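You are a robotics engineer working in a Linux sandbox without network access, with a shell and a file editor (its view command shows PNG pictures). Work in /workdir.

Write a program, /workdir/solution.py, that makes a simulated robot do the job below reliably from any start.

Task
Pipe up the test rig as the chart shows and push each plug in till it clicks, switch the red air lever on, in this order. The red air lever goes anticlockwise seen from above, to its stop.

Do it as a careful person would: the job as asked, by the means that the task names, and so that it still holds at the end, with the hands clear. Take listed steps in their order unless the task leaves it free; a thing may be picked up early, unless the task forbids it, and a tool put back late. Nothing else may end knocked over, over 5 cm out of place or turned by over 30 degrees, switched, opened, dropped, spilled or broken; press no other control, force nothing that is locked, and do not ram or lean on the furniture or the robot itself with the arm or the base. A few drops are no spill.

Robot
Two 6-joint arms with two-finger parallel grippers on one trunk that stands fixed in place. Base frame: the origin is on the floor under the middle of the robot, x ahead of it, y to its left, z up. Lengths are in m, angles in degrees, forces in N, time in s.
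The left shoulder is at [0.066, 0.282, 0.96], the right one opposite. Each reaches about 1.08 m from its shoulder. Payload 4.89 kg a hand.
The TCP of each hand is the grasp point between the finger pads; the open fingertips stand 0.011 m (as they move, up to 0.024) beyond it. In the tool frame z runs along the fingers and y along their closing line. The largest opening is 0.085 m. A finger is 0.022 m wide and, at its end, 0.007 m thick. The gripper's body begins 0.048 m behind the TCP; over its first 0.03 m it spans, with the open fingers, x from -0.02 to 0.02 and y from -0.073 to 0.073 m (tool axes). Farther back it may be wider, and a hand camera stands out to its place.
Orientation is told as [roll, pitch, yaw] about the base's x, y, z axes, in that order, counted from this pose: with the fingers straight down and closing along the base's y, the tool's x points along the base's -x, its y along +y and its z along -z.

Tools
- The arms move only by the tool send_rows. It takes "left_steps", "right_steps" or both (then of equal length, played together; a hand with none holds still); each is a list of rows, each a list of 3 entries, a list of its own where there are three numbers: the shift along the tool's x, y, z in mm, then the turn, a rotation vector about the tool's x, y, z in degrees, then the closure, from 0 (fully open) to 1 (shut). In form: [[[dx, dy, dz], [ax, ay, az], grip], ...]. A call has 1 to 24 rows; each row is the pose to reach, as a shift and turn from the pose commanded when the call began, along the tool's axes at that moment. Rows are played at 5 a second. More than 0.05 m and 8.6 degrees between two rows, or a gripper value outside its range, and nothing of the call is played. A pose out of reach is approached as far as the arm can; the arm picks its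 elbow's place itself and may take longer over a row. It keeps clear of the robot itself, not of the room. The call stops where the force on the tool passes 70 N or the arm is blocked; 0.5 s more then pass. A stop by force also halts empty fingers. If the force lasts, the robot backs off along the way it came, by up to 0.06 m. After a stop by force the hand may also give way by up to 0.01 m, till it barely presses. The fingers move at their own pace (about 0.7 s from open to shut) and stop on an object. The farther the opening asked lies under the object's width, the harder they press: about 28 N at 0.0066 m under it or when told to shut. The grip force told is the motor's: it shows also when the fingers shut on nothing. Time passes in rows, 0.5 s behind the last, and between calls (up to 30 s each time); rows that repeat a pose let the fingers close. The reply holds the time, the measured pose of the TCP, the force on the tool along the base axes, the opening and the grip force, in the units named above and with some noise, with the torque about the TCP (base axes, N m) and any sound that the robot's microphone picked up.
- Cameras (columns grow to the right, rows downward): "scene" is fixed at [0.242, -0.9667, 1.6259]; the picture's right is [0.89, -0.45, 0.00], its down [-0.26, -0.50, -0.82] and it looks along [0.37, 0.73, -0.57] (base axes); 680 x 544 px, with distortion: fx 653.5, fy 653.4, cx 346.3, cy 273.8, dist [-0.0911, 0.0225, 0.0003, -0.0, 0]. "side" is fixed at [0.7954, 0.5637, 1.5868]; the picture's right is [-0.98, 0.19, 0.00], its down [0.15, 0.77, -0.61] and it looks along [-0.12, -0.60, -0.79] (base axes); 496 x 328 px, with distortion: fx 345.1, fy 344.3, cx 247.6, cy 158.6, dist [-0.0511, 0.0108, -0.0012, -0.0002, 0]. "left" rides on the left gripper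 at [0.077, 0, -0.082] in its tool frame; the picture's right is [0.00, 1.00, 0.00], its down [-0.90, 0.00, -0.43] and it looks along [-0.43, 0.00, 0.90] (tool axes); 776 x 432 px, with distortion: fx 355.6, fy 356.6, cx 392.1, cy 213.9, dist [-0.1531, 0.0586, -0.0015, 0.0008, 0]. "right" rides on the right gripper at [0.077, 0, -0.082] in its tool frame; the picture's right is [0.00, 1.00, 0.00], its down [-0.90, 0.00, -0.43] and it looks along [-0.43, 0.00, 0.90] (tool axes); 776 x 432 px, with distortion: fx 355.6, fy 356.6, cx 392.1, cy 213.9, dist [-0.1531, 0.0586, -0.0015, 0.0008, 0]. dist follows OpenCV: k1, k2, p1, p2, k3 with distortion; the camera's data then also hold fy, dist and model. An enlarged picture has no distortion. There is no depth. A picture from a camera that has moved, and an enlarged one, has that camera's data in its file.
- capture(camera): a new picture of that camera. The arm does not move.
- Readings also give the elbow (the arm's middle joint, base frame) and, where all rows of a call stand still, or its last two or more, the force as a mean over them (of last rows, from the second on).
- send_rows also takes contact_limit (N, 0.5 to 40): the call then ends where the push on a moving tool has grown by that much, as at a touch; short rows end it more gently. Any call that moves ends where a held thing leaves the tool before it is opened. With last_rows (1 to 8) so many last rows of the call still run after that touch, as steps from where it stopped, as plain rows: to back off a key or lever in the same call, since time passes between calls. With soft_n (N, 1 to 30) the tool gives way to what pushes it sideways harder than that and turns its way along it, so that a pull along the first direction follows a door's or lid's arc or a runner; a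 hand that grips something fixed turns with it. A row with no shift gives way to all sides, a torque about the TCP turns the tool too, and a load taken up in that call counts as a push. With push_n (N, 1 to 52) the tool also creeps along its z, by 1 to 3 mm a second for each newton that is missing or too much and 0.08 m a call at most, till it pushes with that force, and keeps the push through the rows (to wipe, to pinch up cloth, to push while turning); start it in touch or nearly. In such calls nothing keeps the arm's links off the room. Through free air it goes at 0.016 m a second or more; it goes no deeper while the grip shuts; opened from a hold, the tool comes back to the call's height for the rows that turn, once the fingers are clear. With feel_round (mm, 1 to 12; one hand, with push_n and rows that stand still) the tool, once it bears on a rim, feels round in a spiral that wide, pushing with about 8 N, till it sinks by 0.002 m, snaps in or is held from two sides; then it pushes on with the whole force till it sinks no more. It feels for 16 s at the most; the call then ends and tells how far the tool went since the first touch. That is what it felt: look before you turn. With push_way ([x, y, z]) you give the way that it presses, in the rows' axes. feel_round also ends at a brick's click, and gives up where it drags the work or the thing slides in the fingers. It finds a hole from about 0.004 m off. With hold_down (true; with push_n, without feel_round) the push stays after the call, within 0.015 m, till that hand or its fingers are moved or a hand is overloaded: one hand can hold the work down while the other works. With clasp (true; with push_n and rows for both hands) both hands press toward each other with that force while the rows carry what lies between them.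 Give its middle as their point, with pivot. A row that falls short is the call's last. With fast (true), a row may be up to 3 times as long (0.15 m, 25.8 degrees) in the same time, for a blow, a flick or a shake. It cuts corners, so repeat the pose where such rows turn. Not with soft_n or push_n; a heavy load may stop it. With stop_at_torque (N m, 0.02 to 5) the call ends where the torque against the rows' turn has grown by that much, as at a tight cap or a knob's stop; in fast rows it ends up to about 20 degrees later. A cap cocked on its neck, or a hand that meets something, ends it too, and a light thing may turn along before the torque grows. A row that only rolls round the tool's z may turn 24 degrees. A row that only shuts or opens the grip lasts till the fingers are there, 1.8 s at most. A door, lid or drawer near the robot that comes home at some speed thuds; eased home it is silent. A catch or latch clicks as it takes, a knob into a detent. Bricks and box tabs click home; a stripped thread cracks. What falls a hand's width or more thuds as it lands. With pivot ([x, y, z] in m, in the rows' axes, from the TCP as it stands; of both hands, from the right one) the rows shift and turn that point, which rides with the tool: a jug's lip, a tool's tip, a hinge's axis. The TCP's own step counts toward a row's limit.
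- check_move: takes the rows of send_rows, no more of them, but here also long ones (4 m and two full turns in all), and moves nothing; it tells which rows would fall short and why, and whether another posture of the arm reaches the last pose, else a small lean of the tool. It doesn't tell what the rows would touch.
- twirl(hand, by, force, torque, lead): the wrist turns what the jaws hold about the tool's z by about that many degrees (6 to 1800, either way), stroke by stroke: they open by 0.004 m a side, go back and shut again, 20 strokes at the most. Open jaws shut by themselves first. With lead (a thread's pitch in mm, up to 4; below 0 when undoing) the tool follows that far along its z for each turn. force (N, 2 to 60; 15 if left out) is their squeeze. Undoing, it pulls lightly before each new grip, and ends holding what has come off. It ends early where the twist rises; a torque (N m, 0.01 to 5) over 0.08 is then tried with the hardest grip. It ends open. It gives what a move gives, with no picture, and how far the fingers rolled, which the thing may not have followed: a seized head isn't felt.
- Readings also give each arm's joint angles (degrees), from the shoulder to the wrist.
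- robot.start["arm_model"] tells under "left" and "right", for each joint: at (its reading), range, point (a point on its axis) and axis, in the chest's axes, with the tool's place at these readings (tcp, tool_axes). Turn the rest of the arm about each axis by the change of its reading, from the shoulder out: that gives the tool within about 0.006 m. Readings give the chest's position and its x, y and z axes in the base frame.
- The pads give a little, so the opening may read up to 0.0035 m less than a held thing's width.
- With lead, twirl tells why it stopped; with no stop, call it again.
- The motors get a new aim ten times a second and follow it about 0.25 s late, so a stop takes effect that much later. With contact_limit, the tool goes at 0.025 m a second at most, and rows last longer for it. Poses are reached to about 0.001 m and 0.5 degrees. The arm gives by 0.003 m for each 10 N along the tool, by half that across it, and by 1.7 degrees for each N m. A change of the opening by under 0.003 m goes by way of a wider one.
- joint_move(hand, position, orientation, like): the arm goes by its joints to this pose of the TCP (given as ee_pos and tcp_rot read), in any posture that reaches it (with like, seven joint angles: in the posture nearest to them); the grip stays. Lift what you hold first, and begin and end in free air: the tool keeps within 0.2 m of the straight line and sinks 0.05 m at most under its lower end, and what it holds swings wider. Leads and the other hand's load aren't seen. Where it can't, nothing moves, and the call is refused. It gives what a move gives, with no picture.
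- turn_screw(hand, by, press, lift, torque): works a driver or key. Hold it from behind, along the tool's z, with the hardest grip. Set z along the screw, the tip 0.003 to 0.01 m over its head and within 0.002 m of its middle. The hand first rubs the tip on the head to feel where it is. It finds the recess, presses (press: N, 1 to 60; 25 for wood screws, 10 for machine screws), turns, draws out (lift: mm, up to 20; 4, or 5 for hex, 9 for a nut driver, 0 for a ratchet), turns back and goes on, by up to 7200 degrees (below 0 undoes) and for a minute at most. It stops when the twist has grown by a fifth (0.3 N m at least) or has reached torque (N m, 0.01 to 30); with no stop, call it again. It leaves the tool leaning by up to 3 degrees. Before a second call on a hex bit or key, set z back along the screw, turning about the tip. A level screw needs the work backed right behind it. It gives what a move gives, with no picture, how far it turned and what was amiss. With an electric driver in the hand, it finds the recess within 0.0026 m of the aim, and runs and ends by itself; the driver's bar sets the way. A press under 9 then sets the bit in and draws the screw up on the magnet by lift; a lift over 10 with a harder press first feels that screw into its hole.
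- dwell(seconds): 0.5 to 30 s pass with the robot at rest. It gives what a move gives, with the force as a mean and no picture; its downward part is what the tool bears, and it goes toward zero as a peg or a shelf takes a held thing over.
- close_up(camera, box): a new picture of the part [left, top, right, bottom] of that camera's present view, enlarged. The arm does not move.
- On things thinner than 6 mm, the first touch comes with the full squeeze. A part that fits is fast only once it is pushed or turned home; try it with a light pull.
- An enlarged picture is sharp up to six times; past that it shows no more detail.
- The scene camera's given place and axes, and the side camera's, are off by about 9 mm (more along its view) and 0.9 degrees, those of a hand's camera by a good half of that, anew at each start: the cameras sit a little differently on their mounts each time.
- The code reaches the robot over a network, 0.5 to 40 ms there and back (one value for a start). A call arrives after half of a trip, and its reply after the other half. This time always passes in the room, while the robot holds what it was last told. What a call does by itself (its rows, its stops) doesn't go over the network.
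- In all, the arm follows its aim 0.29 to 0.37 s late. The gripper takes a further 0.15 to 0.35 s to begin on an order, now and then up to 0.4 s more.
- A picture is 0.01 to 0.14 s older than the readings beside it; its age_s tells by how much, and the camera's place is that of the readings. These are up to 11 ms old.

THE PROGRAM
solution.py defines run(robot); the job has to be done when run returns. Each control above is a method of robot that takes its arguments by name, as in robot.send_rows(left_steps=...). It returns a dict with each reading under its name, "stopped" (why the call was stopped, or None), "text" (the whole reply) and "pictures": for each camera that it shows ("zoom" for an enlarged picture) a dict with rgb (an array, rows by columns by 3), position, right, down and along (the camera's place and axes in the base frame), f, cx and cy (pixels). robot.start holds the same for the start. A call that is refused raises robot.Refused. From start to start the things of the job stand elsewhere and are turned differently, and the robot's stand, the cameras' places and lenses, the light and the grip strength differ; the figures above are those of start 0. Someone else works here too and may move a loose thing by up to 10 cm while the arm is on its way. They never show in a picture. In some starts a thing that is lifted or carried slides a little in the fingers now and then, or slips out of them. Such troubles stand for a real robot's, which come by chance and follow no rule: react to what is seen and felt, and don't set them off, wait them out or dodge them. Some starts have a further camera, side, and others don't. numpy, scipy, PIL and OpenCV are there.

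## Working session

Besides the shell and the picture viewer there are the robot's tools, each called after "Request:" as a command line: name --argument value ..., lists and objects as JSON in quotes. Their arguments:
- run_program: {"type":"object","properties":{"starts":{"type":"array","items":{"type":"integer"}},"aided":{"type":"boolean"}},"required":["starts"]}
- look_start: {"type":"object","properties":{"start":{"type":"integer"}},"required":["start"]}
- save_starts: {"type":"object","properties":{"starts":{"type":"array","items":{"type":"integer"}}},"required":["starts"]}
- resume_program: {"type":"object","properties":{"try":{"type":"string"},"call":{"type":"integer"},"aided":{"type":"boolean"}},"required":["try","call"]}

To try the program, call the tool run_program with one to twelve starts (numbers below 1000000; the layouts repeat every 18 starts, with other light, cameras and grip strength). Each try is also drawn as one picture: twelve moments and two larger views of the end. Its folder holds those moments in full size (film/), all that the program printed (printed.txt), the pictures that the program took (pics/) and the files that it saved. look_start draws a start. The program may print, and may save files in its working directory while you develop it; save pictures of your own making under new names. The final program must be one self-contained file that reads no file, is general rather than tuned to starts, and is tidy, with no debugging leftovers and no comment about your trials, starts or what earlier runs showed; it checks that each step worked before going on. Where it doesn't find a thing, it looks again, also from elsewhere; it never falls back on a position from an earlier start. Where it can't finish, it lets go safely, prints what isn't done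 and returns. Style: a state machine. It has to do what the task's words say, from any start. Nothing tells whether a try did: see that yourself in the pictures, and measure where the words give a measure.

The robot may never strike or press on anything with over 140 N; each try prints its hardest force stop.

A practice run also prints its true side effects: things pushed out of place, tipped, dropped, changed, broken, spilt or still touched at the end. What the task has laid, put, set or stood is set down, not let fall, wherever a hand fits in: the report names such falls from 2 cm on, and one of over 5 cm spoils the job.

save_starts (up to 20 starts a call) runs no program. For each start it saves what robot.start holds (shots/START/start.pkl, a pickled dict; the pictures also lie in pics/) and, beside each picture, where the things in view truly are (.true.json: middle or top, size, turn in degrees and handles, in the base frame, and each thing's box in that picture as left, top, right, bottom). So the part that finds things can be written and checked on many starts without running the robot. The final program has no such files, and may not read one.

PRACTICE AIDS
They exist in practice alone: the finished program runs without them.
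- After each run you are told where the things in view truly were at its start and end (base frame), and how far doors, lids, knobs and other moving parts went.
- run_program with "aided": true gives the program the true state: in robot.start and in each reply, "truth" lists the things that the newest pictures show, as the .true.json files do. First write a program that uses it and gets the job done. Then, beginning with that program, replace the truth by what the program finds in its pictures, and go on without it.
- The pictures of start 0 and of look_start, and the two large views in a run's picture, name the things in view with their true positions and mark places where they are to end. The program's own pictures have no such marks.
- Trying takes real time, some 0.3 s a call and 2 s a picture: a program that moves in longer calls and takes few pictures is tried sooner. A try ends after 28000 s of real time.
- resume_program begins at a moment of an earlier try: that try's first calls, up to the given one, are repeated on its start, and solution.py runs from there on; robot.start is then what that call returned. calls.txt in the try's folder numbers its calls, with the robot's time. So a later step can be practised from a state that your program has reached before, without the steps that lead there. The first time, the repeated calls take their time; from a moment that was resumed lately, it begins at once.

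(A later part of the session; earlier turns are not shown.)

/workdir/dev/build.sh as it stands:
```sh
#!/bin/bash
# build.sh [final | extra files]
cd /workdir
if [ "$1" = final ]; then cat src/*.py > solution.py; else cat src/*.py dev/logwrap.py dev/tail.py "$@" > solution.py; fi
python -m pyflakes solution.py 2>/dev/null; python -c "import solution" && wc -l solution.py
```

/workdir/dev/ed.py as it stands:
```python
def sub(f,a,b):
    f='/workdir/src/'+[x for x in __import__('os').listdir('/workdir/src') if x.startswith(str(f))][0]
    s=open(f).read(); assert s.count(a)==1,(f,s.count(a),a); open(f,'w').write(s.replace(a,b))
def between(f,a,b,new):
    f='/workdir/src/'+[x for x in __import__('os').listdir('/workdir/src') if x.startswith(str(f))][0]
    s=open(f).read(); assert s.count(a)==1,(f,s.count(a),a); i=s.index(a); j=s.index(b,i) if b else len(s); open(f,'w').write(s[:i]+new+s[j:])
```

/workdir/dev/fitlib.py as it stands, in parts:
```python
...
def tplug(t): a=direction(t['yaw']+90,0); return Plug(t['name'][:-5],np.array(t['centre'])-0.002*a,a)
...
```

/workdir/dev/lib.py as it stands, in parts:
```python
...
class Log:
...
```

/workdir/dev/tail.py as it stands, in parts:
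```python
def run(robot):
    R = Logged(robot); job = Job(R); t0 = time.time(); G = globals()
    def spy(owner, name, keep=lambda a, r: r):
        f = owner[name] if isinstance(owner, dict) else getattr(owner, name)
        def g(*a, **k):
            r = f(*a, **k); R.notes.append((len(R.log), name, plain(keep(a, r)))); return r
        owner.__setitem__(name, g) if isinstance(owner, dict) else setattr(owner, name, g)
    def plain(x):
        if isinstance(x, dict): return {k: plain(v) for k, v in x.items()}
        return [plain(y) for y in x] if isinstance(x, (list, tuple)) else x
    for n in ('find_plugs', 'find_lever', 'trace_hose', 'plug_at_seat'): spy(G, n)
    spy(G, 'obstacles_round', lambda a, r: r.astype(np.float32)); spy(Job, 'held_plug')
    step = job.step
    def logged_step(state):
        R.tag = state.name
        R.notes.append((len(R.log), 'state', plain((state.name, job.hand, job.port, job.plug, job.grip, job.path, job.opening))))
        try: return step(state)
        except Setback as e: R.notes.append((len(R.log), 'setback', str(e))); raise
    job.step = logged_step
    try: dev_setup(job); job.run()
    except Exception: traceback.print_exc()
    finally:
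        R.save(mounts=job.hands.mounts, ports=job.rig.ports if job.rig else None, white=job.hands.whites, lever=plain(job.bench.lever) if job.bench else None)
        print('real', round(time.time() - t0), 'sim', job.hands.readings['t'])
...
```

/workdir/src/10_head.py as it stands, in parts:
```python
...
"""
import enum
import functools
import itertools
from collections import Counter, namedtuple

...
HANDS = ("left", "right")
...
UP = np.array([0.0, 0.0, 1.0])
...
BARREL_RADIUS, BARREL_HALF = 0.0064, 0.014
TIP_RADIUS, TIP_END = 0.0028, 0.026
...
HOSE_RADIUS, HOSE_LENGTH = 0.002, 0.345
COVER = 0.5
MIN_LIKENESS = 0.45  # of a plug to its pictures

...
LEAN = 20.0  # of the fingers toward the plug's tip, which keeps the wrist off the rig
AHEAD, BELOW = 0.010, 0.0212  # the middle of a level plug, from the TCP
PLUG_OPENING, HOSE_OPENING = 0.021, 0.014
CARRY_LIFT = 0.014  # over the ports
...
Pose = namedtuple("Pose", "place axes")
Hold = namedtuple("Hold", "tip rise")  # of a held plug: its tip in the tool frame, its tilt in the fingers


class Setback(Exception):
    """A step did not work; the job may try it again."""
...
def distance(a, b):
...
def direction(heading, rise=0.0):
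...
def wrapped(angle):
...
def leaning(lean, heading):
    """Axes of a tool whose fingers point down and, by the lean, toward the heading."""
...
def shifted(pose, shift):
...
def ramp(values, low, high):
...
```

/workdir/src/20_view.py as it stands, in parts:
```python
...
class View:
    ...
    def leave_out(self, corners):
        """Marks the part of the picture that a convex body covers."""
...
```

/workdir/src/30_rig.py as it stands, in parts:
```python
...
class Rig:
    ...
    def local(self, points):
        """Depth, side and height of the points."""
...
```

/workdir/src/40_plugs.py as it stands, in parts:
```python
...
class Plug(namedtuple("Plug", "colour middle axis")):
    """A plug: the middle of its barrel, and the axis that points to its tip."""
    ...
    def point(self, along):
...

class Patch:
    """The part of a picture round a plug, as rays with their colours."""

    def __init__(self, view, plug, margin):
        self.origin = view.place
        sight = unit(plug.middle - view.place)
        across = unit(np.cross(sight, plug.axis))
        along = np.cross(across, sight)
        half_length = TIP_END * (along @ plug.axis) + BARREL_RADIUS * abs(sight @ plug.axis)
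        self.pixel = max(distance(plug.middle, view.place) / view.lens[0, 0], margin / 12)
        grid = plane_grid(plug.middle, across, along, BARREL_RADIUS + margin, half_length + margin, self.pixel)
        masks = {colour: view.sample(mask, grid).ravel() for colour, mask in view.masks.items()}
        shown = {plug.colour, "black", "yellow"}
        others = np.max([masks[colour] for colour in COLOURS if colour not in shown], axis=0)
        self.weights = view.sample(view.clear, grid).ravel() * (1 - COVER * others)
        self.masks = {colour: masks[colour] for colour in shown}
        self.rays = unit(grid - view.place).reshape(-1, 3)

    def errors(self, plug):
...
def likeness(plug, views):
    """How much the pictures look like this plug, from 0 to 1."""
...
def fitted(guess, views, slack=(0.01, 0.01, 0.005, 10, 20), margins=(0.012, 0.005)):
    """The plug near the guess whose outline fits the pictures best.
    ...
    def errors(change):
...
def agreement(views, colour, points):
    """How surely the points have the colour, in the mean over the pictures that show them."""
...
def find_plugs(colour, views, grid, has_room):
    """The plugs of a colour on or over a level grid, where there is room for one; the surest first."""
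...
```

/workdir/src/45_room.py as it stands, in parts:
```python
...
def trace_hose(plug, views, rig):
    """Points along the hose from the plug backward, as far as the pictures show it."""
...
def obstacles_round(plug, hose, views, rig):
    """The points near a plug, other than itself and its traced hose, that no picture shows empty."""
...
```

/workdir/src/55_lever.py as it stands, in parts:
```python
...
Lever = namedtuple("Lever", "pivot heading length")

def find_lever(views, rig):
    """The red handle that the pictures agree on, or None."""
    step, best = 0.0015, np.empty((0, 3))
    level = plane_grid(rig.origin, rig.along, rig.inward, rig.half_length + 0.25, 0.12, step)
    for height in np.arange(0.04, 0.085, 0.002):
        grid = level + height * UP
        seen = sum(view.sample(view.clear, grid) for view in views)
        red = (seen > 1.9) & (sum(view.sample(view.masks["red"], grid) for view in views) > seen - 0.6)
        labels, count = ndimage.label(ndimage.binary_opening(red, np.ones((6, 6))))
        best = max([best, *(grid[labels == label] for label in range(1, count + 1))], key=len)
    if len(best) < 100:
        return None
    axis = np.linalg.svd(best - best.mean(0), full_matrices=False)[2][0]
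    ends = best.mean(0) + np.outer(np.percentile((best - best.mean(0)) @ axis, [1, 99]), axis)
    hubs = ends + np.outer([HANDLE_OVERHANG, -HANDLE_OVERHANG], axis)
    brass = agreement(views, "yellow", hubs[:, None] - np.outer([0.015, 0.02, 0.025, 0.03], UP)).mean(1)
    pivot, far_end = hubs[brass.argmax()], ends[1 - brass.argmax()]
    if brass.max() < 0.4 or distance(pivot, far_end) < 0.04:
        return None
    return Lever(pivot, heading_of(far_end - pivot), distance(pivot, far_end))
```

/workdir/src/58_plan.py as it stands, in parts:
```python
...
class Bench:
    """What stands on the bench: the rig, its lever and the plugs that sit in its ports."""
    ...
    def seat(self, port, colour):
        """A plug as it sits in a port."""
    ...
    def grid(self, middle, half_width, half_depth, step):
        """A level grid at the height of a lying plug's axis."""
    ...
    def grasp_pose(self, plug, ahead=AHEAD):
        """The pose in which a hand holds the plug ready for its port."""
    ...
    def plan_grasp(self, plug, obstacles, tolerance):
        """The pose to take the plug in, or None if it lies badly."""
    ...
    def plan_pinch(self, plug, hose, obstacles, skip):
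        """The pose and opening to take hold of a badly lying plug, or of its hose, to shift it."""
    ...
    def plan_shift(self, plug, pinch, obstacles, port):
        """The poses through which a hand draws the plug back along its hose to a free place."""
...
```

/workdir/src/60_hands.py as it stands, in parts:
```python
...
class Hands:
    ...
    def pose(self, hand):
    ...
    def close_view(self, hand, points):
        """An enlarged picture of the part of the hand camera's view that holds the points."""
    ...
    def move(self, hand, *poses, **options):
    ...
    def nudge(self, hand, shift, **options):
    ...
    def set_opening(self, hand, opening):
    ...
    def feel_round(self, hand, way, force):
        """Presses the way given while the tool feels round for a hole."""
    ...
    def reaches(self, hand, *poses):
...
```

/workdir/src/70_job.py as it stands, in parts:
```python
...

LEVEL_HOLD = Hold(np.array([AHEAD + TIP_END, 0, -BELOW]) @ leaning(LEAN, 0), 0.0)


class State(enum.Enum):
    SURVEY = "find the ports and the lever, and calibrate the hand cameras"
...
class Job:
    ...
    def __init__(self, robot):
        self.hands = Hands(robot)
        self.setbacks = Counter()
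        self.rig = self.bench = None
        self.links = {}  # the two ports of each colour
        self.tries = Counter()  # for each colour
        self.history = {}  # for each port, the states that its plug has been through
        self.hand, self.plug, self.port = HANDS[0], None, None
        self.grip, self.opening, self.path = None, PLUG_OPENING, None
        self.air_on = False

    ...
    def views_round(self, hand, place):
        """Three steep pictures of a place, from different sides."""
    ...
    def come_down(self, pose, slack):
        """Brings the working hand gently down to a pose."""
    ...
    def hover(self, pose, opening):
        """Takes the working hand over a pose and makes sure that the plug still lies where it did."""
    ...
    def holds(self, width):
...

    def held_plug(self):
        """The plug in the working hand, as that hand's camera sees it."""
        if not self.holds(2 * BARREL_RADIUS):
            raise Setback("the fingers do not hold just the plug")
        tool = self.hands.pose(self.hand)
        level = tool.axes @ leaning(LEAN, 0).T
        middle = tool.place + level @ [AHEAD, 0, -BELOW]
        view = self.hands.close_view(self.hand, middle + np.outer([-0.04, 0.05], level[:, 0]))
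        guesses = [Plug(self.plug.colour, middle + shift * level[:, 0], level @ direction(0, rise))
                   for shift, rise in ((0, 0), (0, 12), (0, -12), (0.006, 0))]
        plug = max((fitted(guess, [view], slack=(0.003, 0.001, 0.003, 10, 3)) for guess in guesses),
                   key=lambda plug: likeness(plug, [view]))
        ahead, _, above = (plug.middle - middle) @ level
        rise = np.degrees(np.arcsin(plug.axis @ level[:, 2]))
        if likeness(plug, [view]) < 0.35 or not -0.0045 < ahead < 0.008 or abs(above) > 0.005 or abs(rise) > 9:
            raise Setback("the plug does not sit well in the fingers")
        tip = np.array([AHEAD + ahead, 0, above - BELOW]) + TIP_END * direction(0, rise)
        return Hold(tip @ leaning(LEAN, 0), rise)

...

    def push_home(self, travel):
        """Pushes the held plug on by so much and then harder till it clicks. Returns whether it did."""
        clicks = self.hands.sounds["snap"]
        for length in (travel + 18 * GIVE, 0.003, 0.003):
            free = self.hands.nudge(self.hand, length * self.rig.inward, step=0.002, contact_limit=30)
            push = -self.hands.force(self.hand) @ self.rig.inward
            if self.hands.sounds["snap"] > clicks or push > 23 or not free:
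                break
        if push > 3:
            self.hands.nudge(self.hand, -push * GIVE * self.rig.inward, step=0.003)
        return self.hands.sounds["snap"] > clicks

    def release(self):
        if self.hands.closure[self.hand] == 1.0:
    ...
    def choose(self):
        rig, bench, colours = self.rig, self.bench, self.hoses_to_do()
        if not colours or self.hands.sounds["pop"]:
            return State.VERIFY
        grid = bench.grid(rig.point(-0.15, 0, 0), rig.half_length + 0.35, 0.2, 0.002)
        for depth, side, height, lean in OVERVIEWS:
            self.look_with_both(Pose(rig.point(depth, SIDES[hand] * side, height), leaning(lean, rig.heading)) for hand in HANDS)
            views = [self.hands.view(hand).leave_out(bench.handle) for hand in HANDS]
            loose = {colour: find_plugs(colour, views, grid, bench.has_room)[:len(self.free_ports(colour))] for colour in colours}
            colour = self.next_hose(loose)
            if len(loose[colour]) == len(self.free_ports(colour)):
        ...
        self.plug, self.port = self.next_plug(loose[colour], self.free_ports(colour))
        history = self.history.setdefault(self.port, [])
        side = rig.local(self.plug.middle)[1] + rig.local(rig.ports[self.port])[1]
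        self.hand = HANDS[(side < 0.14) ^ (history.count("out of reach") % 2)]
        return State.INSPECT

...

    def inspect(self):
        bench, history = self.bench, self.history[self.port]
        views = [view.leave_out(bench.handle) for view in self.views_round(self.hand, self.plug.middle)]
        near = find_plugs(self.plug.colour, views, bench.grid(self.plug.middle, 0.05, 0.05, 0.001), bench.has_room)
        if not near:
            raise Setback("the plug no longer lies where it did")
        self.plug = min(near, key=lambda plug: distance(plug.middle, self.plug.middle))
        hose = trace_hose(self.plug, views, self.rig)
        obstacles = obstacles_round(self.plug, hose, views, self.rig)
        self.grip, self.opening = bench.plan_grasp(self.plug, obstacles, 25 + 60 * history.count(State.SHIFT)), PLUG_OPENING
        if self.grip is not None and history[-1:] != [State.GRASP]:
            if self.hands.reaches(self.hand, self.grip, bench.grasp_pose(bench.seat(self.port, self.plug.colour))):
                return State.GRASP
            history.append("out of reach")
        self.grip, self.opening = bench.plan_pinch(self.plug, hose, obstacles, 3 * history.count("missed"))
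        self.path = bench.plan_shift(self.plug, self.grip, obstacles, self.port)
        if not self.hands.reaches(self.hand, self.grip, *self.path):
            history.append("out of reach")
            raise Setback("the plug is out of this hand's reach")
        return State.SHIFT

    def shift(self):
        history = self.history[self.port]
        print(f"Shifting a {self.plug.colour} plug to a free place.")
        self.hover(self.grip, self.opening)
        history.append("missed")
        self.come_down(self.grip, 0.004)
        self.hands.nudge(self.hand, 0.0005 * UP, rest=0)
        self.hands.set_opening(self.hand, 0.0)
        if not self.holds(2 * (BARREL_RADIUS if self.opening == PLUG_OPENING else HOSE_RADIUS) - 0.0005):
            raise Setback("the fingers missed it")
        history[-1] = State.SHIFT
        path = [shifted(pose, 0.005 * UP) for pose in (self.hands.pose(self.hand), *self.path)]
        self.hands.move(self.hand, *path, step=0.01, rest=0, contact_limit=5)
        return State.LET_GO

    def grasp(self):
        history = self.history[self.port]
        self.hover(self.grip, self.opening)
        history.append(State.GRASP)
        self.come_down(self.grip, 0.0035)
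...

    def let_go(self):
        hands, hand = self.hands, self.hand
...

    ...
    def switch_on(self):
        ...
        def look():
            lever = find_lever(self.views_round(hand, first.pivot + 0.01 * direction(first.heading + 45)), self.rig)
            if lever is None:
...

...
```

```bash
cd /workdir; python - <<'E'
exec(open('/workdir/dev/ed.py').read())
sub(10,'COVER = 0.5\n','')
sub(40,'(1 - COVER * others)','(1 - others / 2)  # other things may cover it')
sub(10,'''Hold = namedtuple("Hold", "tip rise")  # of a held plug: its tip in the tool frame, its tilt in the fingers
''','')
sub(10,'import enum\n','import dataclasses\nimport enum\n')
sub(10,'from collections import Counter, namedtuple','from collections import Counter, defaultdict, namedtuple')
sub(40,'''class Patch:''','''class Hold(namedtuple("Hold", "middle rise")):
    """How a plug sits in the fingers: its middle from the TCP and its tilt, at the usual lean and heading 0."""

    @classmethod
    def of(cls, plug, tool):
        level = tool.axes @ leaning(LEAN, 0).T
        return cls((plug.middle - tool.place) @ level * [1, 0, 1], np.degrees(np.arcsin(plug.axis @ level[:, 2])))

    def plug(self, colour, tool):
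        level = tool.axes @ leaning(LEAN, 0).T
        return Plug(colour, tool.place + level @ self.middle, level @ direction(0, self.rise))


class Patch:''')
sub(70,'''LEVEL_HOLD = Hold(np.array([AHEAD + TIP_END, 0, -BELOW]) @ leaning(LEAN, 0), 0.0)


''','''@dataclasses.dataclass
class Record:
    """What has been tried with the plug that is meant for one port."""

    shifts: int = 0
    missed_pinches: int = 0
    carries: int = 0
    changes_of_hand: int = 0
    grasped_badly: bool = False


''')
sub(70,'''        self.history = {}  # for each port, the states that its plug has been through
        self.hand, self.plug, self.port = HANDS[0], None, None
''','''        self.records = defaultdict(Record)  # for each port
        self.hand, self.plug, self.port, self.hold = HANDS[0], None, None, None
''')
between(70,'    def held_plug(self):','    def push_home','''    def check_hold(self):
        """Sees how the plug sits in the working hand. Its range from the camera is taken to be unchanged."""
        if not self.holds(2 * BARREL_RADIUS):
            raise Setback("the fingers do not hold just the plug")
        tool, before = self.hands.pose(self.hand), self.hold
        guesses = [Hold(before.middle, before.rise + tilt).plug(self.plug.colour, tool) for tilt in (0, 12, -12)]
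        view = self.hands.close_view(self.hand, guesses[0].point([-0.04, 0.05]))
        patch = Patch(view, guesses[0], 0.008)
        plug = min((fitted(guess, [view], slack=(0.002, 0.001, 0.002, 10, 3)) for guess in guesses),
                   key=lambda plug: np.sum(patch.errors(plug) ** 2))
        self.hold = Hold.of(plug, tool)
        has_slid = distance(self.hold.middle, before.middle) > 0.003 or abs(self.hold.rise) > 10
        if has_slid or self.hold.middle[0] < AHEAD - 0.0045 or likeness(plug, [view]) < 0.35:
            raise Setback("the plug does not sit well in the fingers")

    def before_port(self, gap, lift=0.0):
        """The pose that sets the held plug in line with its port, with that gap between them."""
        tool = Pose(np.zeros(3), leaning(LEAN - self.hold.rise, self.rig.heading))
        tip = self.hold.plug(self.plug.colour, tool).point(TIP_END)
        return shifted(tool, self.rig.ports[self.port] - gap * self.rig.inward + lift * UP - tip)

    def gap_to_port(self):
        tip = self.hold.plug(self.plug.colour, self.hands.pose(self.hand)).point(TIP_END)
        return (self.rig.ports[self.port] - tip) @ self.rig.inward

''')
sub(70,'''        history = self.history.setdefault(self.port, [])
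''','')
sub(70,'''(history.count("out of reach") % 2)''','''(self.records[self.port].changes_of_hand % 2)''')
between(70,'    def inspect(self):','    def let_go','''    def inspect(self):
        bench, record = self.bench, self.records[self.port]
        views = [view.leave_out(bench.handle) for view in self.views_round(self.hand, self.plug.middle)]
        near = find_plugs(self.plug.colour, views, bench.grid(self.plug.middle, 0.05, 0.05, 0.001), bench.has_room)
        if not near:
            raise Setback("the plug no longer lies where it did")
        self.plug = min(near, key=lambda plug: distance(plug.middle, self.plug.middle))
        hose = trace_hose(self.plug, views, self.rig)
        obstacles = obstacles_round(self.plug, hose, views, self.rig)
        self.grip, self.opening = bench.plan_grasp(self.plug, obstacles, 25 + 60 * record.shifts), PLUG_OPENING
        if self.grip is not None and not record.grasped_badly:
            if self.hands.reaches(self.hand, self.grip, bench.grasp_pose(bench.seat(self.port, self.plug.colour))):
                return State.GRASP
            record.changes_of_hand += 1
        self.grip, self.opening = bench.plan_pinch(self.plug, hose, obstacles, 3 * record.missed_pinches)
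        self.path = bench.plan_shift(self.plug, self.grip, obstacles, self.port)
        if not self.hands.reaches(self.hand, self.grip, *self.path):
            record.changes_of_hand += 1
            raise Setback("the plug is out of this hand's reach")
        return State.SHIFT

    def shift(self):
        record = self.records[self.port]
        print(f"Shifting a {self.plug.colour} plug to a free place.")
        self.hover(self.grip, self.opening)
        record.grasped_badly = False
        try:
            self.come_down(self.grip, 0.004)
            self.hands.nudge(self.hand, 0.0005 * UP, rest=0)
            self.hands.set_opening(self.hand, 0.0)
            if not self.holds(2 * (BARREL_RADIUS if self.opening == PLUG_OPENING else HOSE_RADIUS) - 0.0005):
                raise Setback("the fingers missed it")
        except Setback:
            record.missed_pinches += 1
            raise
        record.shifts += 1
        path = [shifted(pose, 0.005 * UP) for pose in (self.hands.pose(self.hand), *self.path)]
        self.hands.move(self.hand, *path, step=0.01, rest=0, contact_limit=5)
        return State.LET_GO

    def grasp(self):
        self.hover(self.grip, self.opening)
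        try:
            self.come_down(self.grip, 0.0035)
            self.hands.set_opening(self.hand, 0.0)
            self.hold = Hold.of(self.plug, self.hands.pose(self.hand))
            self.check_hold()
        except Setback:
            self.records[self.port].grasped_badly = True
            raise
        return State.CARRY

    def carry(self):
        record = self.records[self.port]
        start, end = self.hands.pose(self.hand), self.before_port(0.07, CARRY_LIFT)
        drawn = shifted(start, 0.004 * UP - 0.015 * self.plug.axis)
        clear = shifted(drawn, -max(0.0, self.rig.local(drawn.place)[0] + 0.085) * self.rig.inward)
        lifted = shifted(clear, (end.place - clear.place) * UP)
        limit = 5 + 2 * min(2, record.carries)
        record.carries += 1
        if not self.hands.move(self.hand, drawn, clear, lifted, end, step=0.015, contact_limit=limit):
            raise Setback("its hose caught on something" if self.holds(2 * BARREL_RADIUS) else "it slipped out")
        return State.INSERT

    def insert(self):
        hands, hand = self.hands, self.hand
        for _ in range(3):
            self.check_hold()
            way_in = [[self.before_port(0.018, CARRY_LIFT), self.before_port(0.014)]]
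            way_in += [[self.before_port(gap)] for gap in (0.007, 0.003, -0.007)]
            for poses in way_in:
                if not hands.move(hand, *poses, step=0.003 if len(poses) == 1 else 0.01, contact_limit=6):
                    break
            if not self.holds(2 * BARREL_RADIUS):
                raise Setback("it slipped out")
            clicks = hands.sounds["snap"]
            if abs(self.gap_to_port()) < 0.0045:
                hands.feel_round(hand, self.rig.inward, 18)
            if self.gap_to_port() < -0.0045:
                if hands.sounds["snap"] > clicks or self.push_home(self.gap_to_port() + TIP_END - BARREL_HALF):
                    self.bench.seated[self.port] = self.plug.colour
                    del self.records[self.port]
                    print(f"A {self.plug.colour} plug clicked into port {self.port}.")
                    self.release()
                    return State.CHOOSE
            hands.nudge(hand, min(0.0, self.gap_to_port() - 0.016) * self.rig.inward, step=0.003, rest=0)
            hands.move(hand, self.before_port(0.018, CARRY_LIFT), self.before_port(0.07, CARRY_LIFT), step=0.015)
        raise Setback("it did not click")

''')
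sub(70,'''                if hands.sounds["snap"] > clicks or self.push_home(self.gap_to_port() + TIP_END - BARREL_HALF):
''','''                self.push_home(self.gap_to_port() + TIP_END - BARREL_HALF)
                if hands.sounds["snap"] > clicks:
''')
sub(70,'''till it clicks. Returns whether it did."""''','''till it clicks; then eases off."""''')
sub(70,'''        return self.hands.sounds["snap"] > clicks

''','''
''')
# lever
sub(55,'''def find_lever(views, rig):
    """The red handle that the pictures agree on, or None."""''','''def find_lever(views, rig, known=None):
    """The red handle that the pictures agree on, or None.

    Its pivot is the end by the known lever's pivot, or else the one with brass under it.
    """''')
between(55,'    brass = agreement','    return Lever(','''    if known is None:
        signs = agreement(views, "yellow", hubs[:, None] - np.outer([0.015, 0.02, 0.025, 0.03], UP)).mean(1)
    else:
        signs = ramp(distance(hubs, known.pivot), 0.025, 0.0)
    pivot, far_end = hubs[signs.argmax()], ends[1 - signs.argmax()]
    if signs.max() < 0.3 or distance(pivot, far_end) < 0.04:
        return None
''')
sub(70,'''direction(first.heading + 45)), self.rig)''','''direction(first.heading + 45)), self.rig, first)''')
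s=open('/workdir/dev/tail.py').read().replace("spy(Job, 'held_plug')","spy(Job, 'check_hold', lambda a, r: a[0].hold)"); open('/workdir/dev/tail.py','w').write(s)
E
grep -n "history\|held_plug\|LEVEL_HOLD" src/*.py; dev/build.sh
cat > tmp/t2.py <<'E'
exec(open('/workdir/dev/fitlib.py').read())
for run in ['007_start0','007_start4','007_start10']:
    L=Log(run); print(find_lever(L.views('SWITCH_ON')[:3],L.rig,Lever(*L.d['lever'])))
    # inspections with the changed model
    E=[]
    its=[it for it in L.items if it['tag']=='INSPECT']
    for k in range(0,len(its),3):
        vs=[L.view(x) for x in its[k:k+3]]; st=[n for n in L.d['notes'] if n[1]=='state' and n[0]<=its[k]['i']][-1][2]; P=Plug(*st[3])
        b=Bench(L.rig,Lever(*L.d['lever'])); ps=find_plugs(P.colour,vs,b.grid(P.middle,0.05,0.05,0.001),b.has_room)
        p=min(ps,key=lambda p:distance(p.middle,P.middle)); t=min([t for t in vs[-1].truth if 'plug' in t['name']],key=lambda t:distance(t['centre'],p.middle)); T=tplug(t)
        E.append([(p.middle-T.middle)@T.axis*1000,(p.middle-T.middle)@np.cross(UP,T.axis)*1000,(p.middle-T.middle)[2]*1000,wrapped(p.heading-T.heading),p.rise-t['tilt']+90,likeness(p,vs)])
    E=np.array(E); print(E.mean(0).round(2),E.std(0).round(2),np.abs(E).max(0).round(1),E[:,5].min())
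E
python tmp/t2.py
```

```text
1447 solution.py
Lever(pivot=array([0.88262387, 0.26906132, 0.79226561]), heading=88.86908454591041, length=np.float64(0.06180884147346267))
[-0.09  0.22 -0.39 -0.1  -0.1   0.85] [0.56 0.39 0.53 0.3  0.31 0.04] [1.  1.2 1.1 0.7 0.6 0.9] 0.7542011399377931
Lever(pivot=array([0.88223648, 0.26954906, 0.79458622]), heading=89.78072807204803, length=np.float64(0.061613848656271814))
[-0.38 -0.15  0.78 -0.1  -0.36  0.84] [0.42 0.4  0.59 0.27 0.62 0.06] [1.1 0.9 1.8 0.5 2.1 0.9] 0.7117104125893486
Lever(pivot=array([0.88266688, 0.26871453, 0.79430891]), heading=89.69941549854684, length=np.float64(0.06248558118430251))
[-0.52  0.32 -0.32 -0.24 -0.19  0.82] [0.49 0.44 0.67 0.37 0.92 0.07] [1.3 0.9 1.7 0.8 2.  0.9] 0.6235072324399211
```

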